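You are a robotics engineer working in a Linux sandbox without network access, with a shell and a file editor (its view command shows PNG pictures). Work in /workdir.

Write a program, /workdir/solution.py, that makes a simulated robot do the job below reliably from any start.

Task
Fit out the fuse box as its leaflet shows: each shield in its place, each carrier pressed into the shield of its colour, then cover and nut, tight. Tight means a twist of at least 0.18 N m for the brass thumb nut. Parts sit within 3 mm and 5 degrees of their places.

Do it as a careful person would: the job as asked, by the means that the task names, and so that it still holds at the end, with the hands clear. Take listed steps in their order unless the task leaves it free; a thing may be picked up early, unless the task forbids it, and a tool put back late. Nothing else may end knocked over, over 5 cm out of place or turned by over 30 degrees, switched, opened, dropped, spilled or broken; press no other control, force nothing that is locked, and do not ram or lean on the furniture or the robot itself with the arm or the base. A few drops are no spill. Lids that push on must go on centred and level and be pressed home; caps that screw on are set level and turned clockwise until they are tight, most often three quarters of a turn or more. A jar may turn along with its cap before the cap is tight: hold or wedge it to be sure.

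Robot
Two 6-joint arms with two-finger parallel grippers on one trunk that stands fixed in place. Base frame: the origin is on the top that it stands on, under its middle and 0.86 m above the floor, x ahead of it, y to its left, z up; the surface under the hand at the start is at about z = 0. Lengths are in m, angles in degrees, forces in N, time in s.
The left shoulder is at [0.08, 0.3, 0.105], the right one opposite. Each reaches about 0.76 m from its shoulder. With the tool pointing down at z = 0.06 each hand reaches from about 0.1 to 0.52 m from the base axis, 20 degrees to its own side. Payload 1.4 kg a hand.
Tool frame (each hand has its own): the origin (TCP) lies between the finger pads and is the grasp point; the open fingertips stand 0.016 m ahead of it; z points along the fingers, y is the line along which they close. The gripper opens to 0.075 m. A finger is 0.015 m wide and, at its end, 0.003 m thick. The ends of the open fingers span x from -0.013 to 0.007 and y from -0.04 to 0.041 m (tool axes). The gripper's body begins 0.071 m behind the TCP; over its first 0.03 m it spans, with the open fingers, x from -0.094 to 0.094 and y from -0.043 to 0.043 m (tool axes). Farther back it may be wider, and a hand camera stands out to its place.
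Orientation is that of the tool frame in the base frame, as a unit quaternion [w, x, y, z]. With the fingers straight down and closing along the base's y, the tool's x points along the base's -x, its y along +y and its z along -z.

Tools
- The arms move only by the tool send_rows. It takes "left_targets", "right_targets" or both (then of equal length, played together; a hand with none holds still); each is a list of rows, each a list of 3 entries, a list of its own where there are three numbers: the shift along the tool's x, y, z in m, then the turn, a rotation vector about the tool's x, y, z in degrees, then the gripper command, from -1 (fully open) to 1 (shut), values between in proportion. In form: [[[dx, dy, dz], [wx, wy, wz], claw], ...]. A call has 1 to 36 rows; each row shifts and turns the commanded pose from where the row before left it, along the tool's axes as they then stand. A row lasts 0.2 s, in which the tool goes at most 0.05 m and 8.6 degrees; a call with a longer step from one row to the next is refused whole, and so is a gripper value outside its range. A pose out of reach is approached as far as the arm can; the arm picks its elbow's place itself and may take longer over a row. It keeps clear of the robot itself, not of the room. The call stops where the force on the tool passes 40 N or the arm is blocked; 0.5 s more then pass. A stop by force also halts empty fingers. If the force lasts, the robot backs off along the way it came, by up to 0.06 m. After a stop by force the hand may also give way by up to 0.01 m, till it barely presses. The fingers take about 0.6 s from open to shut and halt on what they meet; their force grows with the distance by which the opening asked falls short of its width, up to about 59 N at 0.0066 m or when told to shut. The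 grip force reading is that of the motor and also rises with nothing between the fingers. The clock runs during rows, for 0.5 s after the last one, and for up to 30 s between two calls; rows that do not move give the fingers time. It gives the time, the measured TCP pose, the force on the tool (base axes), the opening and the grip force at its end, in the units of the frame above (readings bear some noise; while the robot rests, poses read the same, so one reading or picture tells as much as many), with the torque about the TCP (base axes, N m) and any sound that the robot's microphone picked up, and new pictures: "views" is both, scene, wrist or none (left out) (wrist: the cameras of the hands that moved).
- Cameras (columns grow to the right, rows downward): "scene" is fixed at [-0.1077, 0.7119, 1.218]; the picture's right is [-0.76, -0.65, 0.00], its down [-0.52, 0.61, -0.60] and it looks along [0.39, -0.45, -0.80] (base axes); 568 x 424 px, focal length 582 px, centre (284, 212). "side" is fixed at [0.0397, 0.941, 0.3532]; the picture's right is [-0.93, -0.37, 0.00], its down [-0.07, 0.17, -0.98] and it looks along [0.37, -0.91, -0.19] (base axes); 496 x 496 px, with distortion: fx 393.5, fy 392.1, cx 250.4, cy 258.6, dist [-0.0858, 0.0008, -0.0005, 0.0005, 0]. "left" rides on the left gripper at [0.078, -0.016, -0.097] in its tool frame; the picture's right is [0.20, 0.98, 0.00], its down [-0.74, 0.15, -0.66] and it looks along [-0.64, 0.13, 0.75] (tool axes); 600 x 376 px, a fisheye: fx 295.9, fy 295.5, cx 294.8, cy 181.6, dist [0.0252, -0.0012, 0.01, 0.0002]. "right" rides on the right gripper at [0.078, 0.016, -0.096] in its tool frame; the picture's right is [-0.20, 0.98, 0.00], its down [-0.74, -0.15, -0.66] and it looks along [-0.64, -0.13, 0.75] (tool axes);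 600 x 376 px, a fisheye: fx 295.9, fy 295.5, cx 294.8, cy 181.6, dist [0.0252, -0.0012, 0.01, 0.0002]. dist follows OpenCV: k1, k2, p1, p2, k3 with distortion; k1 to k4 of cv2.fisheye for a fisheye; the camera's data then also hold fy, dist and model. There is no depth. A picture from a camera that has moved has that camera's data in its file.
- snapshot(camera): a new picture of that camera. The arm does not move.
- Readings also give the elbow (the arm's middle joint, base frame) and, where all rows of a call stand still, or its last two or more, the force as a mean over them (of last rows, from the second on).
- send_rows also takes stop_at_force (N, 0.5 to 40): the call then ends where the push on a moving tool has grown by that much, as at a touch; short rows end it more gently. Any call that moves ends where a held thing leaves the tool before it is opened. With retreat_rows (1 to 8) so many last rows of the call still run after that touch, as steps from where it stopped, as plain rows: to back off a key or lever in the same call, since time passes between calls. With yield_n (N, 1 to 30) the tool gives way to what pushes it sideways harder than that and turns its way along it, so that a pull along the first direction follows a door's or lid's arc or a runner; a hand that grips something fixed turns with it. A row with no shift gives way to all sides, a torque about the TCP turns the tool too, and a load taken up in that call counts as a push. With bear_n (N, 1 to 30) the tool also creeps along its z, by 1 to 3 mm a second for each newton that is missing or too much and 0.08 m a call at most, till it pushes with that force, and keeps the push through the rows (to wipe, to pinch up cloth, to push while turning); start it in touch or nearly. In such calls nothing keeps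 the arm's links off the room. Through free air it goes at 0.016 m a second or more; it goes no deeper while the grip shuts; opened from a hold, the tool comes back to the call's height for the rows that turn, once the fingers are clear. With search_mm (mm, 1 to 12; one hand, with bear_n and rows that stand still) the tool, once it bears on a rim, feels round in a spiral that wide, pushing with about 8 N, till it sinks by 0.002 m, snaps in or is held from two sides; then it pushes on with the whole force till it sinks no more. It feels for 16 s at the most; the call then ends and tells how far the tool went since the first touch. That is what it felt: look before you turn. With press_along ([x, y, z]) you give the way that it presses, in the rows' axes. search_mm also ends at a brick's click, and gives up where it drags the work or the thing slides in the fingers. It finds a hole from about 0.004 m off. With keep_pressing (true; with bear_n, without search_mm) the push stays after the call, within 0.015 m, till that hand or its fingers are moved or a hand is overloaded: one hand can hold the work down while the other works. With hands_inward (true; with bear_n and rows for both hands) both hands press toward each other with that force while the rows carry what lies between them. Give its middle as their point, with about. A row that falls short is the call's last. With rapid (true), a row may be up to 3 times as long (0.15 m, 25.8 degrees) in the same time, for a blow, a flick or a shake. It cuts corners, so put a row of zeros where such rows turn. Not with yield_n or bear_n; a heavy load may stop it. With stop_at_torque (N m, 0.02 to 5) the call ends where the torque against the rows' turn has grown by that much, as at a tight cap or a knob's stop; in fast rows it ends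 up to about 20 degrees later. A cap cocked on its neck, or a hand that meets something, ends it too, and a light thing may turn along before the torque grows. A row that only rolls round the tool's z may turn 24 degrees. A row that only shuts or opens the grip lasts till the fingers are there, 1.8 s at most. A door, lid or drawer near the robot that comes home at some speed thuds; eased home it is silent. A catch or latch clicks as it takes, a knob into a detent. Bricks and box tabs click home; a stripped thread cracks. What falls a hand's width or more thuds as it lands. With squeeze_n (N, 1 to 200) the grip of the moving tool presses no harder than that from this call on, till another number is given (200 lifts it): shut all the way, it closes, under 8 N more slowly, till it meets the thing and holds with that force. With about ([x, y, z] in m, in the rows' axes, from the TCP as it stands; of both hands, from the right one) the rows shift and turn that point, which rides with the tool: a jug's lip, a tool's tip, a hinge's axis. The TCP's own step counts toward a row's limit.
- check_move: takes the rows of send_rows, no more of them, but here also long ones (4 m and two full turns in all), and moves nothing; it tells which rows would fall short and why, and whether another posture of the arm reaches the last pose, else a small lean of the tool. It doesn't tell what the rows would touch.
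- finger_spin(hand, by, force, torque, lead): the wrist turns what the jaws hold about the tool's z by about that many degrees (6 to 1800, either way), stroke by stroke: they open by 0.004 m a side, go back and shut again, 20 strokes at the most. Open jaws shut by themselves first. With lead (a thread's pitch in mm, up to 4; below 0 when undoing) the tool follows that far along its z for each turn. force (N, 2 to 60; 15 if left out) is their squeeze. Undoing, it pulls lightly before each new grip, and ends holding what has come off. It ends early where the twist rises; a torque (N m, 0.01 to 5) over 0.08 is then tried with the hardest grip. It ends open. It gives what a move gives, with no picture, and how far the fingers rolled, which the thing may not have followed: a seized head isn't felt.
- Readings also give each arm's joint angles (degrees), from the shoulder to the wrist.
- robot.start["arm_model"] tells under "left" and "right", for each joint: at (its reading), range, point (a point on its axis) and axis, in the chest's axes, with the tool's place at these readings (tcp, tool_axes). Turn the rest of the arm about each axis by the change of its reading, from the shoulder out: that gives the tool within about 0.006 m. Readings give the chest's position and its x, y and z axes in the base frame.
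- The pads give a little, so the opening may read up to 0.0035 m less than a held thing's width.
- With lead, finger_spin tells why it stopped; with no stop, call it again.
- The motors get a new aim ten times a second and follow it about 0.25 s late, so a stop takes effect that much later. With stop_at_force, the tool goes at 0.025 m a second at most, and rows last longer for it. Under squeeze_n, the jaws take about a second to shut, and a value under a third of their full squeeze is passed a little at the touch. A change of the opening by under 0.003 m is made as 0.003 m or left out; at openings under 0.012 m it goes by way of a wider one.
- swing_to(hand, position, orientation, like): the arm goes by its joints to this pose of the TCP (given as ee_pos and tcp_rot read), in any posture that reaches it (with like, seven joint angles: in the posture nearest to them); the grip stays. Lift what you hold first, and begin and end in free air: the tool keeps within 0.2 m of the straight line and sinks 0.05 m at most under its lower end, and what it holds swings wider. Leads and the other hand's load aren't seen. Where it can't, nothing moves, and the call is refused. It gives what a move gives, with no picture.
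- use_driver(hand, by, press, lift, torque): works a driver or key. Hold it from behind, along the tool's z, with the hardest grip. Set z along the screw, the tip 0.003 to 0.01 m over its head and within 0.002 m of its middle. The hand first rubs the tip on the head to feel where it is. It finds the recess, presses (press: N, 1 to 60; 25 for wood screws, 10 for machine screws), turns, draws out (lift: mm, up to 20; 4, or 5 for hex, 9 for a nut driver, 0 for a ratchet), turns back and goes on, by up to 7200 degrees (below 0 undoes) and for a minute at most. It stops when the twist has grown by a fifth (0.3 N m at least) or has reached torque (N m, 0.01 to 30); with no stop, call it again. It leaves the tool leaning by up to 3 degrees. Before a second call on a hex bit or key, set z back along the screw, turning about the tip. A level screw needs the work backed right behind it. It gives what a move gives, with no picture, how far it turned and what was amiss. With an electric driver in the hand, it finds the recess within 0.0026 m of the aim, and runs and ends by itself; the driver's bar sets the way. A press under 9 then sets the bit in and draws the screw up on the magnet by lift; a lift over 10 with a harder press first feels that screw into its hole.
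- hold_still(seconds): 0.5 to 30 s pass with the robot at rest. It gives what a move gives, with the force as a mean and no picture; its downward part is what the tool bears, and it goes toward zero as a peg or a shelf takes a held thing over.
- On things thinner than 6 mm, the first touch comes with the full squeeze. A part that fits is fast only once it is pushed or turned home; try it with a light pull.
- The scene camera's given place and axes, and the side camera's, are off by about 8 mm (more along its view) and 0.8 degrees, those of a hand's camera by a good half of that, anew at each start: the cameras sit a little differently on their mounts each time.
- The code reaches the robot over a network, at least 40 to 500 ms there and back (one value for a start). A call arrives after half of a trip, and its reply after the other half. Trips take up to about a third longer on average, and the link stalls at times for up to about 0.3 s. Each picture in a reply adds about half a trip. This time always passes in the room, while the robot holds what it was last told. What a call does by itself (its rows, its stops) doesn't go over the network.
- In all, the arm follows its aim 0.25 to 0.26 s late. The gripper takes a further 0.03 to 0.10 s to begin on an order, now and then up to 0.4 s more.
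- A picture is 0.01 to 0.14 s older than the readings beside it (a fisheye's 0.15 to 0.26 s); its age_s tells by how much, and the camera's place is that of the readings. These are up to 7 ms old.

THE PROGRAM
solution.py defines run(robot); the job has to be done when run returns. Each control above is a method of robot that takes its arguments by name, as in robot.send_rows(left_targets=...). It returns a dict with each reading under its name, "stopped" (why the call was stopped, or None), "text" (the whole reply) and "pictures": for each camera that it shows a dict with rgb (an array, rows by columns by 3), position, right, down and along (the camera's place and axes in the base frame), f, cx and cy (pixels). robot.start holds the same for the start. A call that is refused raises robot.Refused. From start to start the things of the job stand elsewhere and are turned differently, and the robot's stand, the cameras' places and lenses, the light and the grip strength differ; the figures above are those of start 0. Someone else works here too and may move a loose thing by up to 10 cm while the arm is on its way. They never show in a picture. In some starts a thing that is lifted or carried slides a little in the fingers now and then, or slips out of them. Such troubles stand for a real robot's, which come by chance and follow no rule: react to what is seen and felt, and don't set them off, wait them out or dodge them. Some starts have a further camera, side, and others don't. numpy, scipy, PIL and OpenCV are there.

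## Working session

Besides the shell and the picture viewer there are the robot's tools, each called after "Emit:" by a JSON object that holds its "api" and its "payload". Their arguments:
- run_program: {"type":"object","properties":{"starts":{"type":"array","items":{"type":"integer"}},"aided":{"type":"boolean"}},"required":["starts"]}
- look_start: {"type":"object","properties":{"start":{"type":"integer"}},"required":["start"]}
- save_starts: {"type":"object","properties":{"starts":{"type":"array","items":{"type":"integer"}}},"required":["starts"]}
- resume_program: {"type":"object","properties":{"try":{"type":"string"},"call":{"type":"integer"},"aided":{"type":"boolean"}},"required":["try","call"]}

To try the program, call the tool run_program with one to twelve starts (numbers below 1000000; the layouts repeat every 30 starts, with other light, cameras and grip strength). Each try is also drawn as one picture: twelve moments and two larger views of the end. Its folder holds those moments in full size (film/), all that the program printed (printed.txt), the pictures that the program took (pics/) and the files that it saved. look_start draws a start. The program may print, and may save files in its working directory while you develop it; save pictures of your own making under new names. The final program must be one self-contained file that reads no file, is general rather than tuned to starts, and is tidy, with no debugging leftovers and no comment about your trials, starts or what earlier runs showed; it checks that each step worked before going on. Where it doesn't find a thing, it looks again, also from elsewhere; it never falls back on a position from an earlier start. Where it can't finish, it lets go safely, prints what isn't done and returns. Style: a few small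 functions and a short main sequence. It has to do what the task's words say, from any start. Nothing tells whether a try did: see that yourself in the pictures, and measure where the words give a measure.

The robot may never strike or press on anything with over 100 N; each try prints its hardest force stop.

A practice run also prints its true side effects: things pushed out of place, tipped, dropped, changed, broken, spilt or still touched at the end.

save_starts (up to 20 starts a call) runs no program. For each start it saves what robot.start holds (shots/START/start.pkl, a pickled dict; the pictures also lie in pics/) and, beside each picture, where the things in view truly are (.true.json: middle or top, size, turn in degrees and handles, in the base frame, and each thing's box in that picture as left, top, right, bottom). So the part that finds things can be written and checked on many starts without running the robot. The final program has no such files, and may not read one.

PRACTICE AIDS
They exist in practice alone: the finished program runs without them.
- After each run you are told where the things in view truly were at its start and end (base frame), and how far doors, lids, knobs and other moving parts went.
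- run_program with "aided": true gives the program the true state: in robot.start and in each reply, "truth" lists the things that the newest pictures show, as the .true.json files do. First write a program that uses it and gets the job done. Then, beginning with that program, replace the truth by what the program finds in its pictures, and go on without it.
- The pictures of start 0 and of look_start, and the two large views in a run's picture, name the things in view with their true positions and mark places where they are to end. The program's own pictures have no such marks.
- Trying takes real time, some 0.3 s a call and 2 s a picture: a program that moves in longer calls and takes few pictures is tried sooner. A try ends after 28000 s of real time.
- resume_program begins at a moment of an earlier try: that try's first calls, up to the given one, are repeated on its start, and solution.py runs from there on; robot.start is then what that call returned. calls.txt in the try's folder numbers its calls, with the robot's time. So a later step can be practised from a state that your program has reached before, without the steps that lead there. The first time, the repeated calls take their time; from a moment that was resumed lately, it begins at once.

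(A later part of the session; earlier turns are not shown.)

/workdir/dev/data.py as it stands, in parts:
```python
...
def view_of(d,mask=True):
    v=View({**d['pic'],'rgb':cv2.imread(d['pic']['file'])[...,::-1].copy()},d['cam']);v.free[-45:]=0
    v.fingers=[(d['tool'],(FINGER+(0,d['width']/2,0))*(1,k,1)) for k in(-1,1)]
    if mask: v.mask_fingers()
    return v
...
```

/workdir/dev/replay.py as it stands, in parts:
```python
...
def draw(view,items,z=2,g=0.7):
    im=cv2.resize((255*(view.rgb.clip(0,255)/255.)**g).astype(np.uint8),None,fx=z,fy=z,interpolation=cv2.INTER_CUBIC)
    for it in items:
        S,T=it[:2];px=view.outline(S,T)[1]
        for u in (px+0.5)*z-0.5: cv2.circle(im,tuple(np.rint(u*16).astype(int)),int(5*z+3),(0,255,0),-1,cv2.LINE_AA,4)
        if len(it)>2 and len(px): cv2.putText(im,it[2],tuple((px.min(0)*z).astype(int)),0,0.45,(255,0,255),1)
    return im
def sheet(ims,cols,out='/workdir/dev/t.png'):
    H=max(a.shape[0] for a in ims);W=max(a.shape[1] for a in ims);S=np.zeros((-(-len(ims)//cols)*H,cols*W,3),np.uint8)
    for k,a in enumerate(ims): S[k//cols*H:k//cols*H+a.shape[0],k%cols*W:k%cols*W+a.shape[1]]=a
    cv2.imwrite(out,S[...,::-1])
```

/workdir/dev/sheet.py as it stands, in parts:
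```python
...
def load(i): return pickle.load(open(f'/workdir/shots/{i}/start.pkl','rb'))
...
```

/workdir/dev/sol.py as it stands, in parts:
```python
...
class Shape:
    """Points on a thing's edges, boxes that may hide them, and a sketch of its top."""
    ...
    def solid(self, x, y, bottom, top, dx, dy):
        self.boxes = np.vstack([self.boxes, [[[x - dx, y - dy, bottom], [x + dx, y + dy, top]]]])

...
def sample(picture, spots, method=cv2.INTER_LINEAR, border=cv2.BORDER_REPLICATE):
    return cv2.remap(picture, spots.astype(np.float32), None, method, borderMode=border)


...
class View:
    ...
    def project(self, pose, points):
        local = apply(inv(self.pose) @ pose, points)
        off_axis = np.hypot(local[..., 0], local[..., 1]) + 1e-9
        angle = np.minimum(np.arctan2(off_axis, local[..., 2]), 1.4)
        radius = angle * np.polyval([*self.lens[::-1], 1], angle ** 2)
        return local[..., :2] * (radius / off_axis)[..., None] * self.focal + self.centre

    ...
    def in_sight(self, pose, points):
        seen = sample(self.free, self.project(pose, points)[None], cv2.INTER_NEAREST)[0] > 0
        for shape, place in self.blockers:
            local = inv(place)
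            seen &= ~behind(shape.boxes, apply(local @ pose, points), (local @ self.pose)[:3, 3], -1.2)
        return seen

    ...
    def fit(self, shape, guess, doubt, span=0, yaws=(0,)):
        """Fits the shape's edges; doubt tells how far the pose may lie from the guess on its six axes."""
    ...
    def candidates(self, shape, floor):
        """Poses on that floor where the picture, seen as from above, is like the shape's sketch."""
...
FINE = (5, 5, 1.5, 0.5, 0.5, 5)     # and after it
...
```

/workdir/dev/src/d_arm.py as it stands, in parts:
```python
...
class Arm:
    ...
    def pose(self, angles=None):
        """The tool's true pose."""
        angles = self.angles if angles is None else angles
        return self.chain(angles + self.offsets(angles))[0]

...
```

```bash
cd /workdir/dev; cat t39.py; cat nutdata.py; cat replay.py; cat common.py; cat data.py; cat record.py; ps aux | grep python | head; nproc; free -g
```

```text
from data import *
import copy
V=pickle.load(open('survey_views.pkl','rb'))
def tint(v,k):
    w=copy.copy(v);R,G,B=v.rgb.transpose(2,0,1);ch=np.clip((G-B)/(R+G+B+20)*k,0,400)
    w.rgb=np.dstack([R,G,ch]).astype(np.float32);w.light=(w.rgb/255)**2;return w
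def model(kind):
    n=Shape('nut',(12.8,12.8,14),[4],mix=(0,0,3),sketch=lambda x,y:(np.hypot(x,y)<14,(np.hypot(x,y)<21)&(np.hypot(x,y)>5)))
    if kind=='top': n.solid(0,0,0,14,11,11);n.ring(0,14,12.15,28);n.ring(0,14,3.2,10,weight=.5)
    else:
        for a,b in ((12,4.5),(9,9),(4.5,12)): n.solid(0,0,0,14,a,b)
        n.ring(0,14,12.15,28);n.ring(0,14,3.2,10,weight=.5);n.ring(0,0.5,12.3,28,weight=.7)
    return n
for kind,k in (('top',700),('both',700),('both',1200)):
    S=model(kind);T=[];F=[];miss=0;zs=[]
    for d in V:
        if d['side']!='right' or (d['call'] not in (20,22,24) and int(d['run'][-1])%3): continue
        v=tint(view_of({**d,'cam':d['raw'],'tool':d['rawtool']}),k);c=view_of(d)
        u=c.project(np.eye(4),d['nut']+(0,0,7));hit=False
        for P in v.candidates(S,4):
            f=v.fit(S,P,ROUGH,6);f=v.fit(S,f.pose,ROUGH)
            if f.count<.35*len(S.edges): continue
            if norm(v.project(f.pose,np.array([0,0,14.]))-u)<20:
                T.append(f.score);hit=True;zs.append((c.pose@inv(v.pose)@f.pose)[2,3])
            else: F.append(f.score)
        miss+=not hit and d['call'] in (20,22)
    print(kind,k,'missed',miss,'true',len(T),np.percentile(T,[0,10,25,50,90])*100,'false',len(F),np.sort(F)[::-1][:10]*100,'z',np.mean(zs).round(1),np.std(zs).round(1))
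# survey views (uncalibrated and calibrated camera poses) for runs 024/025 with the true nut place
from common import *
import glob
out=[]
for d in sorted(glob.glob('/workdir/runs/02[45]_*')):
    run=d.split('/')[-1];L=load_log(run);b=load_state(run+'/survey')
    t=[t for _,_,r in L[:33] for t in r.get('truth',[]) if 'nut' in t['name']][0]
    for i,(n,k,r) in enumerate(L[:33]):
        for a in b.arms:
            if i and a.side in r['pictures']:
                a.joints=[0,1,3,4,5,6];a.note(r);cal=a.camera(a.angles);tool=a.pose();e=a.error;a.error=0*e
                out.append(dict(run=run,call=i,side=a.side,pic=r['pictures'][a.side],cam=cal,tool=tool,raw=a.camera(a.angles),rawtool=a.pose(),width=a.width,nut=np.array(t['centre'])*1000));a.error=e
pickle.dump(out,open('survey_views.pkl','wb'));print(len(out))
import pickle,cv2,os,numpy as np
class End(Exception): pass
def load_log(run):
    d=f'/workdir/runs/{run}';L=pickle.load(open(d+'/log.pkl','rb'))
    files=sorted(f for f in os.listdir(d+'/pics') if f.endswith('.png') and not f.startswith('000'))
    k=len(files)-sum(len(r['pictures']) for _,_,r in L[1:])
    for name,kw,r in L[1:]:
        for c in sorted(r['pictures']):
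            assert files[k].endswith(c+'.png'),(files[k],c)
            r['pictures'][c]['file']=f'{d}/pics/{files[k]}';k+=1
    return L
def with_rgb(r):
    r=dict(r);r['pictures']={c:({**p,'rgb':cv2.imread(p['file'])[...,::-1].copy()} if 'file' in p else p) for c,p in r['pictures'].items()};return r
class Replay:
    Refused=End
    def __init__(s,run): s.L=load_log(run);s.start=s.L[0][2];s.k=0
    def __getattr__(s,name):
        def call(**k):
            s.k+=1
            if s.k>=len(s.L): raise End('log ended')
            n,kw,r=s.L[s.k]
            if n!=name or set(kw)!=set(k): raise End(f'call {s.k}: {n} {list(kw)} in the log, {name} {list(k)} now')
            return with_rgb(r)
        return call
def draw(view,items,z=2,g=0.7):
    im=cv2.resize((255*(view.rgb.clip(0,255)/255.)**g).astype(np.uint8),None,fx=z,fy=z,interpolation=cv2.INTER_CUBIC)
    for it in items:
        S,T=it[:2];px=view.outline(S,T)[1]
        for u in (px+0.5)*z-0.5: cv2.circle(im,tuple(np.rint(u*16).astype(int)),int(5*z+3),(0,255,0),-1,cv2.LINE_AA,4)
        if len(it)>2 and len(px): cv2.putText(im,it[2],tuple((px.min(0)*z).astype(int)),0,0.45,(255,0,255),1)
    return im
def sheet(ims,cols,out='/workdir/dev/t.png'):
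    H=max(a.shape[0] for a in ims);W=max(a.shape[1] for a in ims);S=np.zeros((-(-len(ims)//cols)*H,cols*W,3),np.uint8)
    for k,a in enumerate(ims): S[k//cols*H:k//cols*H+a.shape[0],k%cols*W:k%cols*W+a.shape[1]]=a
    cv2.imwrite(out,S[...,::-1])
import sys,time,sol
from sol import *
from replay import *
NAMES={S:S.name for S in SHAPES}
np.set_printoptions(precision=1,suppress=True,linewidth=200)
def true_things(L,upto=None):
    d={}
    for _,_,r in L[:upto]:
        for x in r.get('truth',[]):
            for S,n in NAMES.items():
                if x['name'].split()[-1]==n:
                    T=flat(x['centre'][0]*1000,x['centre'][1]*1000,S.floors[0],x['yaw'])@shift(y=13.5*(S is BASE))
                    d.setdefault((x['name'],round(x['centre'][0],2),round(x['centre'][1],2)),Thing(S,x['name'].split()[0] if S in(SHIELD,CARRIER) else '',T))
    return list(d.values())
def survey_shots(run):
    R=Replay(run);arms=[Arm(R,'left'),Arm(R,'right')];out=[]
    for arm in arms:
        shots=[]
        for n,k,r in R.L[1:]:
            if arm.side in r['pictures'] and n=='send_rows' and len(shots)<7:
                r=arm.note(with_rgb(r));shots.append((r['pictures'][arm.side],arm.angles))
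        arm.m0=arm.mount;arm.find_fingers(shots);out+=[(arm,s) for s in shots]
    return R,arms,out
def load_state(path,robot=None):
    class U(pickle.Unpickler):
        def persistent_load(s,k):
            return robot if k=='robot' else getattr(sol,k[6:]) if k.startswith('class ') else {n:S for S,n in NAMES.items()}[k]
    return U(open('/workdir/runs/'+path+'.state','rb')).load()
def shots_of(run,b,first=29):
    """(call, arm, picture, reply) for each picture; the arm is updated to that call"""
    for i,(n,k,r) in enumerate(load_log(run)):
        for a in b.arms:
            if i>=first and a.side+'_ee_pos' in r:
                if a.side in r['pictures']:
                    a.angles=a.zero;a.note(r);yield i,a,with_rgb(r)['pictures'][a.side],r
from common import *
import glob,re,collections
SH={n:S for S,n in NAMES.items()}
def entries(pat='*'):
    for f in sorted(glob.glob(f'/workdir/dev/data/{pat}.pkl')):
        yield from pickle.load(open(f,'rb'))
def view_of(d,mask=True):
    v=View({**d['pic'],'rgb':cv2.imread(d['pic']['file'])[...,::-1].copy()},d['cam']);v.free[-45:]=0
    v.fingers=[(d['tool'],(FINGER+(0,d['width']/2,0))*(1,k,1)) for k in(-1,1)]
    if mask: v.mask_fingers()
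    return v
def blockers(d,i,near=170):
    return [(SH[n],P) for j,(n,c,P) in enumerate(d['things']) if j!=i and apart(P,d['things'][i][2] if i!=d['load'] else d['held'])<near]
def rel_of(d):
    for n in d.get('notes',[]):
        if n[0]=='rel' and 'unseen' not in n[2] and n[2]:
            return n[1],np.array(re.findall(r'\[(.*)\]',n[2])[0].split(),float)
# record.py RUN : replays a run with its own program and keeps the inputs of every look / refit
import sys,importlib.util,pickle,os,numpy as np
from replay import *
run=sys.argv[1]
spec=importlib.util.spec_from_file_location('m',f'/workdir/runs/{run}/solution.py');m=importlib.util.module_from_spec(spec);spec.loader.exec_module(m)
R=Replay(run);m.REC=m.Recorder(R);out=[]
m.show=lambda *a:None;m.save_state=lambda *a:None
def note(*a):
    if out and a[0].strip() in('rel','PLACED','down','pushed'): out[-1].setdefault('notes',[]).append((a[0].strip(),*[x if isinstance(x,(str,np.ndarray)) else str(x) for x in a[1:]]))
m.note=note
look,refit,lu=m.Bench.look,m.Bench.refit,m.Bench.line_up
def desc(t): return (m.NAMES[t.shape],t.colour,t.pose.copy())
def look2(s,arm):
    d=dict(run=run,side=arm.side,things=[desc(t) for t in s.things],load=s.things.index(arm.load) if arm.load else None,grasp=arm.grasp,refits=[]);out.append(d)
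    v=look(s,arm)
    while len(m.REC.log)>3: m.REC.log[-3][2].pop('pictures',None);break
    d.update(call=R.k,pic=R.L[R.k][2]['pictures'][arm.side],cam=v.pose,tool=arm.pose(),width=arm.width,held=arm.load.pose.copy() if arm.load else None,truth=R.L[R.k][2].get('truth'))
    return v
def refit2(s,view,thing,doubt,span=0,least=0.4):
    e=dict(thing=s.things.index(thing),guess=thing.pose.copy(),doubt=doubt,span=span,least=least);out[-1]['refits'].append(e)
    try: refit(s,view,thing,doubt,span,least)
    finally: e['result']=thing.pose.copy()
m.Bench.look,m.Bench.refit=look2,refit2
try: m._main(m.REC)
except Exception as e: print(run,'ended',repr(e)[:100])
os.makedirs('data',exist_ok=True);pickle.dump([d for d in out if 'call' in d],open(f'data/{run}.pkl','wb'));print(run,len(out),R.k,len(R.L))
agent     8063  0.0  0.0   3528  2416 ?        S    00:50   0:00 xargs -P 2 -n 1 python3 record.py
agent     8229  0.0  0.0   4320  2668 ?        S    00:53   0:00 grep python
2
               total        used        free      shared  buff/cache   available
Mem:               3           0           2           0           0           3
Swap:              0           0           0
```

```bash
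cd /workdir/dev; cat > t40.py <<'EOF'
from data import *
import copy
V=pickle.load(open('survey_views.pkl','rb'))
def tint(v,k=700):
    w=copy.copy(v);R,G,B=v.rgb.transpose(2,0,1);ch=np.clip((G-B)/(R+G+B+20)*k,0,400)
    w.rgb=np.dstack([R,G,ch]).astype(np.float32);w.light=(w.rgb/255)**2;return w
S=Shape('nut',(12.8,12.8,14),[4],mix=(0,0,3),sketch=lambda x,y:(np.hypot(x,y)<14,(np.hypot(x,y)<21)&(np.hypot(x,y)>5)))
S.solid(0,0,0,14,11,11);S.ring(0,14,12.15,28);S.ring(0,14,3.2,10,weight=.5)
out=[]
for d in V:
    if int(d['run'][-1])%2 and d['side']=='left': continue
    c=view_of(d);v=tint(c)
    for fl in (4,0):
      for P in v.candidates(S,fl):
        f=v.fit(S,P,FINE,6);f=v.fit(S,f.pose,FINE)
        if f.count<.35*len(S.edges) or f.score<.36: continue
        ring=np.array([(8*np.cos(a),8*np.sin(a),14) for a in np.arange(0,6.28,.3)])
        col=np.median(sample(c.rgb,c.project(f.pose,ring)[None])[0],0)
        u=c.project(f.pose,np.array([0,0,14.])).astype(int)
        im=cv2.copyMakeBorder(draw(c,[(S,f.pose)],2),100,100,100,100,0)[2*u[1]+20:2*u[1]+180,2*u[0]+20:2*u[0]+180]
        out.append(dict(run=d['run'],call=d['call'],fl=fl,score=f.score,count=f.count,err=norm(f.pose[:2,3]-d['nut'][:2]),col=col,im=im,pos=f.pose[:3,3],dist=norm(f.pose[:3,3]-v.pose[:3,3])))
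      break
pickle.dump(out,open('t40.pkl','wb'))
EOF
time python3 t40.py; tail -3 rec025.log
```

```text
Stopped: the nut is nowhere to be seen.
Not done: nut.
025_start157 146 641 642
real	0m43.382s
user	0m26.050s
sys	0m1.534s
```

```bash
cd /workdir/dev; cat > t41.py <<'EOF'
from data import *
O=pickle.load(open('t40.pkl','rb'))
T=[o for o in O if o['err']<12];F=sorted([o for o in O if o['err']>=12],key=lambda o:-o['score'])
print(len(T),len(F))
c=np.array([o['col'] for o in T]);print('true G/R',np.percentile(c[:,1]/c[:,0],[0,10,50,90,100])*100,'B/G',np.percentile(c[:,2]/c[:,1],[0,10,50,90,100])*100,'score',np.percentile([o['score'] for o in T],[0,10,50,90,100])*100)
ims=[]
for o in F[:24]+sorted(T,key=lambda o:o['score'])[:8]:
    im=o['im'].copy();cv2.putText(im,'%.2f %s %d'%(o['score'],o['run'][-3:],o['call']),(2,12),0,.45,(255,0,255),1);ims.append(im)
    print(o['run'],o['call'],'%.2f'%o['score'],o['count'],o['pos'],o['col'],int(o['dist']),int(o['err']))
sheet(ims,8)
EOF
python3 t41.py
```

```text
47 110
true G/R [58.6 61.5 67.1 82.8 92.6] B/G [14.4 16.3 22.2 43.1 57.8] score [36.8 40.9 49.3 82.  86.4]
024_start133 24 0.84 38 [ 156.4 -215.2    3.8] [226.8 179.   75.9] 242 17
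024_start127 24 0.83 38 [ 165.5 -192.8    3.8] [219.8 185.   83.3] 247 12
024_start121 24 0.80 38 [ 182.4 -211.9    3.5] [157.5 127.1  49.5] 234 14
025_start163 24 0.77 38 [ 157.  -215.4    3.9] [159.9 120.6  48.3] 247 16
025_start157 24 0.76 38 [ 164.9 -192.7    4. ] [203.5 164.   70.3] 245 13
025_start151 24 0.69 38 [ 182.9 -212.3    4.2] [197.  160.8  65.2] 229 14
024_start129 18 0.56 28 [ 243.  -248.3    4.5] [117.   73.9  17.8] 301 15
025_start179 16 0.51 38 [ 569.8 -175.1    4.1] [46.7 98.7 49.9] 360 409
025_start169 22 0.49 38 [ 137.9 -256.2    4.7] [89.1 61.6 15.1] 234 15
024_start149 16 0.49 38 [ 568.7 -173.1    4.1] [ 66.8 115.5  63.6] 358 407
024_start133 22 0.48 38 [ 157.2 -215.8    3.5] [75.8 46.6  7.6] 229 16
024_start123 16 0.48 38 [ 574.6 -149.2    3.9] [ 59.4 123.5  64.7] 363 396
025_start163 22 0.48 38 [ 378.1 -253.4    4.1] [113.9  79.6   8.6] 372 209
025_start169 18 0.48 38 [ 347.  -319.     3.9] [216.3 196.6  60.3] 321 204
025_start159 32 0.47 30 [ 241.8 -251.2    3.7] [82.  50.5  8.6] 218 13
025_start163 16 0.47 38 [ 560.1 -201.     3.9] [48.9 90.  50.7] 359 387
025_start161 28 0.47 38 [369.3 277.4   4.5] [69.2 47.5 28.8] 405 549
025_start159 20 0.46 38 [ 242.2 -249.8    4.7] [75.3 45.9  8.1] 272 13
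025_start163 32 0.46 38 [ 370.1 -252.     3.6] [124.1  86.2   9.5] 301 201
025_start165 16 0.46 38 [ 578.3 -169.     3.7] [ 71.9 120.5  72.2] 366 409
024_start139 22 0.46 38 [ 139.1 -257.2    3.4] [89.  56.4  9.3] 232 14
024_start129 20 0.46 38 [ 243.1 -250.6    4.3] [65.1 35.5  3.6] 286 14
024_start127 22 0.46 38 [ 166.  -192.9    3.5] [71.5 44.7  6.7] 237 12
024_start142 32 0.45 38 [ 449.  -206.2    4.1] [132.6  91.5  51.2] 346 243
025_start153 20 0.37 38 [ 175.4 -152.6    4.3] [88.4 56.7  9.8] 228 6
024_start127 20 0.37 38 [ 166.6 -192.7    3.7] [83.4 51.4  8.5] 247 11
024_start142 32 0.40 33 [ 208.1 -243.     3.8] [124.   86.   23.7] 227 4
025_start176 20 0.40 38 [ 154.4 -213.3    3.9] [86.4 51.3  7.4] 253 10
025_start165 18 0.41 38 [ 173.7 -203.     3.3] [64.4 37.7  5.8] 310 4
024_start125 32 0.41 38 [ 246.3 -252.1    3.5] [72.5 48.7  8.9] 242 8
024_start142 20 0.41 38 [ 208.8 -239.9    4.7] [107.6  73.2  18.9] 273 7
025_start161 20 0.42 38 [ 209.  -247.8    4.2] [64.1 40.4  5.9] 261 9
```

View /workdir/dev/t.png

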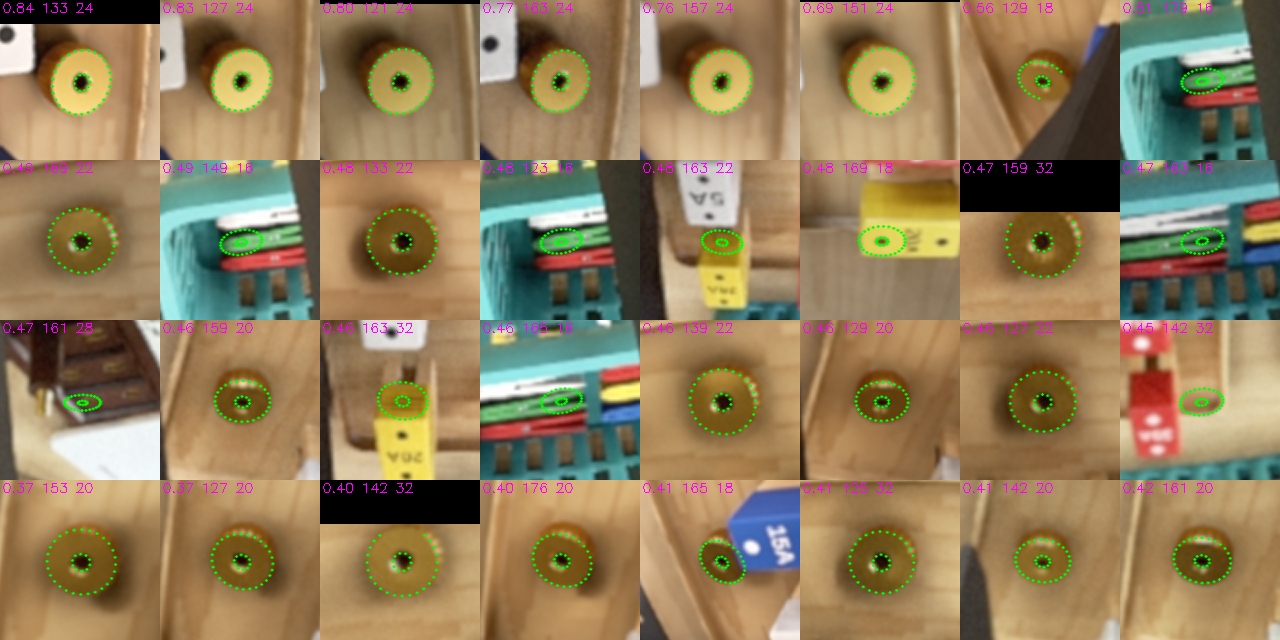

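```bash
cd /workdir/dev; cat > t40.py <<'EOF'
from data import *
import copy
V=pickle.load(open('survey_views.pkl','rb'))
def tint(v,k=700):
    w=copy.copy(v);R,G,B=v.rgb.transpose(2,0,1);ch=np.clip((G-B)/(R+G+B+20)*k,0,k*.6)
    w.rgb=np.dstack([R,G,ch]).astype(np.float32);w.light=(w.rgb/255)**2;return w
S=Shape('nut',(12.8,12.8,14),[4],mix=(0,0,3),sketch=lambda x,y:(np.hypot(x,y)<14,(np.hypot(x,y)<21)&(np.hypot(x,y)>5)))
S.solid(0,0,0,14,11,11);S.ring(0,14,12.15,28);S.ring(0,14,3.2,10,weight=.5)
out=[]
for d in V:
    if d['side']=='left' and int(d['run'][-1])%3: continue
    c=view_of(d);vs={k:tint(c,k) for k in (700,1200,2000)}
    for P in vs[700].candidates(S,4):
        if norm(P[:3,3]-c.pose[:3,3])>330: continue
        sc=[]
        for k,v in vs.items():
            f=v.fit(S,P,FINE,6);f=v.fit(S,f.pose,FINE);sc.append(f.score*(f.count>.35*len(S.edges)))
            if k==1200: g=f
        f=g
        if max(sc)<.36: continue
        ring=np.array([(8*np.cos(a),8*np.sin(a),14) for a in np.arange(0,6.28,.3)])
        col=np.median(sample(c.rgb,c.project(f.pose,ring)[None])[0],0)
        hole=sample(c.rgb,c.project(f.pose,np.array([[0,0,14.]]))[None])[0,0]
        u=c.project(f.pose,np.array([0,0,14.])).astype(int)
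        im=cv2.copyMakeBorder(draw(c,[(S,f.pose)],2),100,100,100,100,0)[2*u[1]+20:2*u[1]+180,2*u[0]+20:2*u[0]+180]
        out.append(dict(run=d['run'],call=d['call'],sc=np.array(sc),score=f.score,count=f.count,err=norm(f.pose[:2,3]-d['nut'][:2]),col=col,hole=hole,im=im,pos=f.pose[:3,3],dist=norm(f.pose[:3,3]-v.pose[:3,3])))
pickle.dump(out,open('t40.pkl','wb'))
EOF
cat > t41.py <<'EOF'
from data import *
O=pickle.load(open('t40.pkl','rb'))
T=[o for o in O if o['err']<21];F=sorted([o for o in O if o['err']>=21],key=lambda o:-o['score'])
print(len(T),len(F))
for k in range(3): print(k,'true',np.percentile([o['sc'][k] for o in T],[0,5,10,25,50,90,100])*100,'false',np.sort([o['sc'][k] for o in F])[::-1][:12]*100)
print('hole',np.percentile([o['hole'].sum()/o['col'].sum() for o in T],[0,10,50,90,100])*100,np.percentile([o['hole'].sum()/o['col'].sum() for o in F],[0,10,50,90,100])*100)
ims=[]
for o in F[:16]+sorted(T,key=lambda o:o['score'])[:8]:
    im=o['im'].copy();cv2.putText(im,'%.2f %s %d'%(o['score'],o['run'][-3:],o['call']),(2,12),0,.45,(255,0,255),1);ims.append(im)
    print(o['run'],o['call'],o['sc']*100,o['count'],o['pos'],o['col'],'%.2f'%(o['hole'].sum()/o['col'].sum()),int(o['dist']),int(o['err']))
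sheet(ims,8)
EOF
python3 t40.py; python3 t41.py
```

```text
80 209
0 true [29.  36.8 39.8 42.6 46.5 80.5 86.4] false [47.6 46.2 44.3 42.7 41.2 41.  40.5 39.4 39.2 39.  38.3 38.2]
1 true [22.  35.2 38.1 41.6 47.2 79.6 85.3] false [49.5 47.4 47.  45.7 45.6 45.1 44.1 43.7 43.3 43.1 42.7 42.1]
2 true [26.6 33.6 36.2 40.2 45.5 72.5 83.9] false [56.2 51.1 49.2 48.3 48.1 47.6 47.6 47.1 47.1 46.9 46.2 46. ]
hole [  1.6   3.8  13.1  27.2 189.4] [  9.8  31.  102.8 161.1 353.4]
025_start159 6 [42.7 49.5  0. ] 17 [303.5 115.1   4.1] [48.1 30.8 23.1] 1.12 306 376
025_start172 24 [36.7 47.4 46.2] 38 [ 419.9 -285.6    4.5] [152.3 112.4  14.2] 1.02 252 214
025_start169 18 [47.6 47.  44.9] 38 [ 347.  -319.1    4. ] [216.  196.2  60.5] 0.31 321 204
025_start163 32 [46.2 45.7 45.2] 38 [ 370.1 -252.1    3.6] [124.4  86.2   9.6] 0.84 301 201
024_start123 32 [38.2 45.6 45.6] 38 [ 392.1 -168.9    3.8] [126.7  83.7   8.9] 1.51 303 214
025_start150 28 [34.4 45.1 39.8] 38 [261.1 155.7   4.8] [37.1 17.1  9.5] 1.07 284 360
024_start149 26 [36.9 44.1 45.4] 28 [191.9  32.2   4.3] [196.5 160.9  93.2] 1.01 309 196
025_start165 26 [44.3 43.7 51.1] 22 [ 411.2 -149.6    4. ] [163.  104.9  58.9] 1.23 237 247
024_start123 20 [32.8 43.3 48.3] 38 [ 394.9 -178.     4.3] [143.2  93.9   8.8] 1.03 317 217
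025_start179 32 [41.2 43.1 43.8] 38 [ 368.6 -183.     4.3] [153.4 106.2  10.9] 0.96 287 208
025_start179 20 [33.5 42.7 45.8] 38 [ 370.7 -187.6    3.9] [159.  111.8  14. ] 1.07 294 211
024_start142 26 [34.1 42.1 44.7] 38 [191.5  42.7   4.2] [21.2  7.9  3.2] 1.15 317 290
025_start179 6 [20.3 42.  39.8] 38 [228.  352.5   4.6] [61.8 38.9 23.6] 1.09 310 518
024_start139 18 [36.9 41.9 44.9] 38 [ 347.7 -321.3    3.9] [254.9 236.6  73.9] 0.31 320 206
024_start125 16 [28.6 41.9 42.2] 29 [ 459.6 -291.7    4. ] [170.  125.   16.8] 0.91 303 213
025_start159 4 [23.4 41.6 44.5] 38 [306.9 171.7   3.8] [42.1 18.5  7.4] 2.16 264 432
024_start121 18 [43.9 22.  27.8] 38 [ 182.9 -211.     3.4] [54.2 36.9  6.4] 0.19 293 14
024_start120 18 [48.9 27.5 27.7] 38 [ 175.9 -195.7    3.6] [83.1 53.   9.9] 0.81 298 2
025_start165 18 [40.7 30.3 35. ] 38 [ 170.4 -203.8    4. ] [66.1 38.3  6.5] 1.89 312 2
024_start129 22 [42.7 35.  33.8] 38 [ 242.6 -252.     3.6] [73.8 42.1  5.2] 0.17 266 13
024_start127 20 [37.  35.2 39.6] 38 [ 166.9 -192.3    4.2] [83.2 51.4  8.5] 0.15 246 11
024_start125 22 [44.8 35.4 47.7] 38 [ 246.8 -252.9    3.8] [89.2 62.  13.1] 0.37 278 8
024_start120 22 [35.4 37.1 45.5] 38 [ 175.7 -196.4    4.9] [108.6  74.   18.2] 0.11 233 2
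025_start165 20 [42.1 37.7 39.4] 38 [ 173.6 -201.7    4.3] [86.9 52.9  9.2] 0.07 257 5
```

```bash
cd /workdir/dev; cat > t40.py <<'EOF'
from data import *
import copy
V=pickle.load(open('survey_views.pkl','rb'))
def tint(v,k=700):
    w=copy.copy(v);R,G,B=v.rgb.transpose(2,0,1);ch=np.clip((G-B)/(R+G+B+20)*k,0,k*.6)
    w.rgb=np.dstack([R,G,ch]).astype(np.float32);w.light=(w.rgb/255)**2;return w
S=Shape('nut',(12.8,12.8,14),[4],mix=(0,0,3),sketch=lambda x,y:(np.hypot(x,y)<14,(np.hypot(x,y)<21)&(np.hypot(x,y)>5)))
S.solid(0,0,0,14,11,11);S.ring(0,14,12.15,28);S.ring(0,14,3.2,10,weight=.5)
out=[]
A=np.arange(0,6.28,.3)
ring=lambda r,z:np.array([(r*np.cos(a),r*np.sin(a),z) for a in A])
for d in V:
    if d['side']=='left' and int(d['run'][-1])%3: continue
    c=view_of(d);v=tint(c,700)
    for P in v.candidates(S,4):
        f=v.fit(S,P,FINE,6);f=v.fit(S,f.pose,FINE)
        if f.score<.28 or f.count<.35*len(S.edges): continue
        g=lambda im,p:sample(im,c.project(f.pose,p)[None])[0]
        col=np.median(g(c.rgb,ring(8,14)),0)
        hole=g(c.rgb,ring(1,14)).sum(1).min()
        u=c.project(f.pose,np.array([0,0,14.])).astype(int)
        im=cv2.copyMakeBorder(draw(c,[(S,f.pose)],2),100,100,100,100,0)[2*u[1]+20:2*u[1]+180,2*u[0]+20:2*u[0]+180]
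        out.append(dict(run=d['run'],call=d['call'],score=f.score,count=f.count,err=norm(f.pose[:2,3]-d['nut'][:2]),col=col,hole=hole,im=im,pos=f.pose[:3,3],dist=norm(f.pose[:3,3]-v.pose[:3,3]),
          inside=g(v.rgb,ring(8,14))[:,2],outside=g(v.rgb,ring(20,7))[:,2],seen=c.in_sight(f.pose,ring(8,14))))
pickle.dump(out,open('t40.pkl','wb'))
EOF
cat > t41.py <<'EOF'
from data import *
O=pickle.load(open('t40.pkl','rb'))
for o in O:
    o['h']=o['hole']/o['col'].sum();o['gap']=np.percentile(o['inside'][o['seen']],20)-np.percentile(o['outside'],85) if o['seen'].any() else -99
T=[o for o in O if o['err']<21];F=sorted([o for o in O if o['err']>=21],key=lambda o:-o['gap'])
print(len(T),len(F))
for k,m in (('h',100),('gap',1),('score',100),('dist',1)): print(k,'true',np.percentile([o[k] for o in T],[0,5,10,25,50,90,95,100])*m,'false',np.percentile([o[k] for o in F],[0,1,5,10,50,90,95,99,100])*m)
ims=[]
for o in F[:16]+sorted(T,key=lambda o:o['gap'])[:8]:
    im=o['im'].copy();cv2.putText(im,'%.2f %s %d'%(o['score'],o['run'][-3:],o['call']),(2,12),0,.45,(255,0,255),1);ims.append(im)
    print(o['run'],o['call'],'%.2f'%o['score'],o['count'],o['pos'],o['col'],'h %.2f gap %.0f'%(o['h'],o['gap']),int(o['dist']),int(o['err']))
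sheet(ims,8)
EOF
python3 t40.py; python3 t41.py
```

```text
82 290
h true [ 1.3  2.1  3.4  6.5  9.3 17.3 19.7 24. ] false [  8.8  17.3  28.8  38.4  93.8 121.4 132.9 160.5 258.8]
gap true [-72.5  16.3  31.8  55.5  64.1  79.2  81.7  90.9] false [-118.2  -79.7  -46.5  -35.8   -7.3   13.4   21.8   61.3   76.7]
score true [29.  35.3 39.  42.3 46.2 80.3 83.1 86.4] false [28.  28.1 28.3 28.8 33.1 42.7 44.3 47.7 51.4]
dist true [218.7 228.1 229.3 235.2 247.7 292.4 305.1 312.3] false [214.5 233.6 246.3 261.5 321.8 370.2 377.  397.5 422.1]
024_start142 16 0.34 27 [ 420.2 -296.5    4.3] [198.  160.6  27.4] h 0.93 gap 77 281 216
025_start157 32 0.35 38 [ 381.5 -219.3    4.3] [190.7 134.4  21.7] h 0.94 gap 63 303 204
025_start159 6 0.43 16 [304.  115.3   4. ] [48.6 33.4 17.5] h 1.04 gap 63 306 376
025_start151 18 0.36 29 [ 419.2 -232.5    4. ] [141.3 100.4  12. ] h 0.86 gap 61 268 223
024_start123 8 0.29 30 [208.1  54.2   4.6] [197.6 164.2  32.8] h 0.53 gap 56 320 214
024_start131 16 0.30 28 [ 423.3 -276.4    4.1] [204.4 155.7  31.5] h 0.86 gap 50 283 206
024_start149 16 0.30 38 [ 372.2 -182.2    4.1] [243.2 197.9  44.7] h 0.09 gap 36 237 212
025_start153 8 0.30 32 [208.5  53.9   4.7] [210.6 173.1  38.5] h 0.48 gap 36 319 214
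024_start133 32 0.33 38 [ 368.9 -250.     3.8] [163.7 115.4  16.3] h 0.92 gap 32 289 199
024_start121 32 0.30 38 [ 404.3 -233.2    4.3] [132.1  97.9  10.1] h 0.81 gap 31 320 208
025_start163 32 0.46 38 [ 370.1 -252.     3.6] [124.1  86.2   9.5] h 0.78 gap 29 301 201
024_start133 24 0.29 38 [ 368.1 -248.     4.1] [176.8 123.8  22.5] h 0.93 gap 25 230 198
024_start121 20 0.43 22 [ 401.5 -235.8    4. ] [160.8 120.2  19.2] h 0.96 gap 25 336 205
025_start163 16 0.37 16 [ 559.1 -161.8    4.2] [176.3 158.4  60.5] h 1.05 gap 24 361 389
025_start179 16 0.51 38 [ 569.8 -175.1    4.1] [46.7 98.7 49.9] h 1.09 gap 23 360 409
024_start149 20 0.35 38 [ 371.6 -191.9    4. ] [208.3 150.6  23. ] h 0.98 gap 21 297 212
025_start151 18 0.35 38 [ 183.9 -210.2    3.3] [76.  56.5 15. ] h 0.24 gap -72 292 13
025_start179 24 0.86 38 [ 154.9 -161.8    4.2] [224.6 208.  120.2] h 0.02 gap -2 264 6
025_start153 24 0.82 38 [ 175.8 -154.3    4.2] [243.3 220.5 118.1] h 0.04 gap 10 252 4
024_start123 24 0.82 38 [ 175.5 -154.3    4. ] [247.6 218.6 115.4] h 0.01 gap 12 258 4
025_start150 24 0.82 38 [ 176.6 -196.4    4.3] [251.9 223.4 116.1] h 0.02 gap 16 242 1
024_start120 24 0.83 38 [ 176.7 -196.2    4.1] [253.8 224.3 106.4] h 0.02 gap 24 243 1
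024_start124 18 0.64 38 [ 201.9 -259.8    4.2] [178.8 134.8  51.7] h 0.11 gap 24 312 8
025_start157 24 0.76 38 [ 164.9 -192.7    4. ] [203.5 164.   70.3] h 0.04 gap 31 245 13
```

```bash
cd /workdir/runs; for r in 150 176 159; do echo == $r; sed -n '/ set \[/,$p' 025_start$r/notes.txt | cut -c1-210 | grep -v "gap\|STOPPED" | head -50; done; tail -2 ../dev/rec025.log
```

```text
== 150
[529]    set [ 1.   0.1  5.7 -0.2 -0.1 -0.4] [ 1.2  0.9 -1.4]
[531]    pull 3.555193072342689 [ -0.7   2.  -13.4]
[535]    strokes 135 -45
[538]     nut 0.10 37 [-0.   0.2  0.7 -0.  -0.  -0. ]
[538] AMISS the nut is not where it should be
[540] find nut left [array([246.7, 181.5,  86.1])]
[543]    strokes 135 -45
[546]     nut 0.54 38 [-1.  -0.5 -0.1  0.1 -0.1  0. ]
[548]    stroke [ 2.8 -1.2  4.5] 0.1 True [0.05, 0.18, -0.02] None TRUE [   0.8    0.6    6.5 -173.     0. ]
[553]     nut 0.58 38 [-0.1 -0.8 -0.1 -0.   0.1 -0. ]
[555]    stroke [ 3.6 -1.3  4.5] 0.35 True [0.02, 0.01, -0.01] None TRUE [  0.8   0.6   5.5 163.    0. ]
[560]     nut 0.55 38 [-0.2 -0.   0.6 -0.1  0.1 -0. ]
[563]    stroke [ 3.6 -1.5  5.1] 0.32 False [0.01, 0.05, 0.01] None TRUE [ 0.8  0.6  5.5 -9.   0. ]
[567]     nut 0.65 38 [ 0.  -0.2 -0.6  0.   0.   0. ]
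[570]    stroke [ 3.9 -1.4  4.4] 0.28 False [0.23, 0.36, 0.02] None TRUE [ -0.2   0.6   4.5 171.    0. ]
[574]     nut 0.60 38 [-0.3  0.1 -0.3 -0.  -0.  -0. ]
[576]    stroke [ 3.8 -1.7  4.2] 0.24 True [0.02, -0.03, -0.01] None TRUE [ -0.2   0.6   4.5 161.    0. ]
[581]     nut 0.54 38 [ 0.3  0.1 -0.  -0.   0.1  0. ]
[583]    stroke [ 3.7 -1.5  4.1] 0.22 True [-0.02, 0.09, -0.04] None TRUE [ -0.2   0.6   4.5 153.    0. ]
[585] AMISS the nut is not tight
[588]    strokes 135 -45
[591]     nut 0.58 38 [-0.3  0.  -0.   0.  -0.1 -0. ]
[593]    stroke [ 3.7 -1.7  4.1] 0.1 True [-0.02, -0.07, -0.06] None TRUE [ -0.2   0.6   4.5 121.    0. ]
[598]     nut 0.55 38 [-0.2 -0.1 -0.1  0.   0.   0. ]
[601]    stroke [ 3.8 -2.   4. ] 0.35 False [0.26, 0.35, 0.01] None TRUE [ -0.2   0.6   4.5 -56.    0. ]
[605]     nut 0.56 38 [ 0.4  0.  -0.3 -0.1  0.  -0. ]
[607]    stroke [ 3.8 -1.6  3.7] 0.32 True [-0.08, 0.04, -0.04] None TRUE [ -0.2   0.6   4.5 -68.    0. ]
[612]     nut 0.62 38 [-0.2  0.3 -0.1 -0.  -0.1 -0. ]
[614]    stroke [ 3.5 -1.7  3.6] 0.28 True [0.02, 0.05, -0.01] None TRUE [ -0.2   0.6   4.5 -80.    0. ]
[619]     nut 0.56 38 [-0.1 -0.4 -0.6  0.1 -0.  -0. ]
[621]    stroke [ 3.9 -1.8  3. ] 0.24 True [0.03, -0.04, -0.03] None TRUE [ -0.2   0.6   4.5 -87.    0. ]
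[626]     nut 0.54 38 [ 0.1  0.2  0.7 -0.1  0.1  0. ]
[628]    stroke [ 3.6 -1.8  3.7] 0.22 True [-0.05, 0.0, -0.01] None TRUE [  -0.2    0.6    4.5 -118.     0. ]
[630] AMISS the nut is not tight
[633]    strokes 135 -45
[636]     nut 0.61 38 [ 0.1  0.2  0.1 -0.  -0.  -0. ]
[638]    stroke [ 3.4 -1.7  3.8] 0.1 True [-0.09, -0.15, -0.05] None TRUE [  -0.2    0.6    4.5 -127.     0. ]
[643]     nut 0.57 38 [ 0.   0.1 -0.3 -0.  -0.  -0. ]
[646]    stroke [ 3.3 -1.7  3.5] 0.35 False [0.12, 0.25, 0.03] None TRUE [-0.2  0.6  3.5 61.   0. ]
[650]     nut 0.63 38 [-0.1 -0.2 -0.6  0.1  0.   0. ]
[653]    stroke [ 3.5 -1.8  2.8] 0.32 False [0.0, 0.14, 0.01] None TRUE [  -0.2    0.6    3.5 -117.     0. ]
[657]     nut 0.60 38 [ 0.2 -0.4 -0.7  0.  -0.  -0. ]
[660]    stroke [ 3.8 -1.6  2.2] 0.28 False [-0.07, 0.06, 0.03] None TRUE [-0.2  0.6  2.5 63.   0. ]
[664]     nut 0.58 38 [-0.4 -0.  -0.5 -0.  -0.  -0. ]
[666]    stroke [ 3.9 -2.   1.7] 0.24 True [0.03, -0.02, -0.05] None TRUE [-0.2  0.6  2.5 58.   0. ]
[670] state nut after call 670
== 176
[539]    set [ 0.4 -0.1  6.2  0.2 -0.2 -0.2] [-0.8  0.6 -1.5]
[541]    pull 2.177395903803756 [ -0.7   2.1 -15.6]
[545]    strokes 135 -45
[548]     nut 0.07 37 [ 0.2  0.1 -1.1 -0.   0.  -0. ]
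[548] AMISS the nut is not where it should be
[550] find nut left [array([261.8, 184.4,  86.3])]
[553]    strokes 135 -45
[556]     nut 0.56 38 [-0.2 -1.2 -0.6  0.2 -0.1  0. ]
[558]    stroke [ 4.1 -1.9  4.1] 0.1 True [0.02, 0.01, 0.0] None TRUE [ -0.3  -0.4   6.5 -45.    0. ]
[563]     nut 0.60 38 [ 0.2  0.   0.7 -0.2  0.1 -0. ]
[565]    stroke [ 4.1 -1.7  4.8] 0.35 True [-0.01, 0.01, -0.05] None TRUE [ -0.3  -0.4   6.5 -50.    0. ]
[570]     nut 0.53 38 [-0.3 -0.4 -0.2  0.1 -0.1 -0. ]
[572]    stroke [ 4.5 -2.   4.6] 0.32 True [0.0, 0.11, -0.05] None TRUE [ -0.3  -0.4   6.5 -81.    0. ]
[577]     nut 0.55 38 [-0.   0.   0.8 -0.1  0.1 -0. ]
[579]    stroke [ 4.4 -2.   5.4] 0.28 True [0.1, -0.06, -0.04] None TRUE [  -0.3   -0.4    6.5 -125.     0. ]
[584]     nut 0.50 38 [ 0.1 -0.  -0.6 -0.   0.  -0. ]
[587]    stroke [ 4.5 -2.   4.8] 0.24 False [-0.16, -0.14, 0.07] None TRUE [-0.3 -0.4  5.5 62.   0. ]
[591]     nut 0.64 38 [-0.2 -0.2 -0.5  0.1 -0.1 -0. ]
[593]    stroke [ 4.7 -2.2  4.3] 0.22 True [0.0, 0.04, -0.04] None TRUE [-0.3 -0.4  5.5 59.   0. ]
[595] AMISS the nut is not tight
[595] take nut left tilt 0 [261.3 182.7  85.9]
[597]     nut 0.59 38 [-2.4  1.3  0.2  0.  -0.   0. ]
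[600]     nut 0.53 38 [-0.7  0.7  0.4 -0.   0.  -0. ]
[604]    width 25.1
[605] AMISS the nut is no longer in the left hand
[607] find nut left []
[609] find nut left []
[611] find nut left []
[613] find nut left []
[615] find nut left []
[618] find nut right []
[621] find nut left []
[623] find nut left []
[626] find nut right []
[629] find nut left [array([262.8, 186.6,  84.6])]
[633]    strokes 135 -45
[636]     nut 0.26 38 [-0.3 -0.8 -3.8  0.1 -0.1  0. ]
[638]    stroke [ 1.6 -1.  -0.8] 0.1 False [0.09, 0.15, 0.04] None TRUE [  -0.5   -0.4    5.5 -113.     0. ]
[642]     nut 0.43 38 [ 0.1 -1.2  2.6  0.1 -0.  -0. ]
[645]    stroke [ 2.9 -0.9  1.8] 0.35 False [0.09, 0.06, 0.06] None TRUE [-0.5 -0.4  4.5 64.   0. ]
[649]     nut 0.54 38 [-0.2 -0.6  0.9 -0.1  0.  -0. ]
[652]    stroke [ 3.4 -1.1  2.8] 0.32 False [-0.01, -0.03, 0.04] None TRUE [  -0.5   -0.4    4.5 -117.     0. ]
[656]     nut 0.60 38 [-0.3 -0.2 -0.4 -0.1  0.  -0. ]
[659]    stroke [ 3.6 -1.4  2.4] 0.28 False [-0.16, -0.15, 0.04] None TRUE [-0.5 -0.4  3.5 63.   0. ]
[663]     nut 0.58 38 [-0.2 -0.1 -0.  -0.   0.   0. ]
[665]    stroke [ 3.7 -1.6  2.4] 0.24 True [-0.08, -0.04, -0.06] None TRUE [-0.5 -0.4  3.5 62.   0. ]
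[669] state nut after call 669
== 159
[571]    set [ 0.4 -0.7  6.6 -0.   0.1  0. ] [-0.4 -0.2  0.3]
[573]    pull 3.3281034011853876 [ -1.5   2.5 -11.9]
[577]    strokes 135 -45
[580]     nut 0.07 37 [-0.2 -0.1  0.6 -0.  -0.  -0. ]
[580] AMISS the nut is not where it should be
[582] find nut left []
[584] find nut left []
[586] find nut left []
[588] find nut left []
[591] find nut right []
[594] find nut left []
[596] find nut left []
[598] find nut left [array([295.9, 148.2,  85.4])]
[602]    strokes 135 -45
[605]     nut 0.31 38 [-0.2 -1.3 -0.8  0.2 -0.1  0. ]
[607]    stroke [ 0.4 -0.3  2.9] 0.1 False [0.15, 0.07, 0.05] None TRUE [ -0.2  -0.2   5.5 138.    0. ]
[611]     nut 0.43 38 [-0.2 -1.   0.7 -0.   0.  -0. ]
[613]    stroke [ 1.4 -0.7  3.6] 0.1 True [-0.09, -0.11, -0.03] None TRUE [-0.2 -0.2  5.5 10.   0. ]
[618]     nut 0.56 38 [-0.3 -0.5  0.6 -0.1  0.  -0. ]
[621]    stroke [ 1.9 -1.1  4.2] 0.35 False [0.12, 0.31, 0.05] None TRUE [  -0.2   -0.2    5.5 -169.     0. ]
[625]     nut 0.62 38 [ 0.1 -0.3  0.1 -0.1  0.1 -0. ]
[628]    stroke [ 2.2 -1.1  4.3] 0.32 False [0.21, 0.16, 0.02] None TRUE [-0.2 -0.2  4.5 13.   0. ]
[632]     nut 0.59 38 [ 0.  -0.2 -0.4 -0.1 -0.   0. ]
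[635]    stroke [ 2.4 -1.1  3.8] 0.28 False [0.08, 0.11, 0.03] None TRUE [  -0.2   -0.2    4.5 -164.     0. ]
[639]     nut 0.55 38 [-0.1 -0.1 -0.2 -0.   0.   0. ]
[642]    stroke [ 2.5 -1.2  3.6] 0.24 False [0.04, -0.07, 0.05] None TRUE [-0.2 -0.2  3.5 25.   0. ]
[646]     nut 0.61 38 [-0.  -0.  -0.6 -0.   0.   0. ]
[649]    stroke [ 2.5 -1.3  3. ] 0.22 False [0.05, -0.11, 0.08] None TRUE [  -0.2   -0.2    3.5 -145.     0. ]
[650] AMISS the nut is not tight
[654]    strokes 135 -45
[657]     nut 0.11 32 [ 0.1 -0.  -0.1  0.1 -0.  -0. ]
[657] AMISS the nut is not where it should be
[659] find nut left []
[661] find nut left []
[663] find nut left []
[665] find nut left []
[668] find nut right [array([298. , 157.2,  85.3])]
[668] take nut left tilt 0 [298.  157.2  85.3]
[671]     nut 0.42 38 [ 9.7 -3.7  0.9  0.1 -0.   0. ]
[674]     nut 0.48 38 [-0.   1.7 -0.9 -0.1  0.1 -0. ]
[678]    width 25.2
[679] AMISS the nut is no longer in the left hand
[681] find nut left [array([295.4, 146.9,  84.5])]
[684]    strokes 135 -45
[687]     nut 0.48 38 [-0.1 -1.3 -1.1  0.2 -0.1  0. ]
[689]    stroke [ 1.6 -1.   1.6] 0.1 False [0.08, 0.12, 0.05] None TRUE [ -0.2  -0.2   2.5 171.    0. ]
[693]     nut 0.57 38 [-0.4 -0.8 -0.3 -0.1  0.  -0. ]
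[695]    stroke [ 2.3 -1.5  1.4] 0.1 False [0.08, -0.09, 0.08] None TRUE [-0.2 -0.2  2.5 -8.   0. ]
[699]     nut 0.59 38 [ 0.1 -0.2  0.2 -0.2  0.1 -0. ]
[701]    stroke [ 2.5 -1.5  1.6] 0.1 False [-0.13, -0.13, 0.05] None TRUE [ -0.2  -0.2   1.5 172.    0. ]
Not done: nut.
025_start163 110 572 573
```

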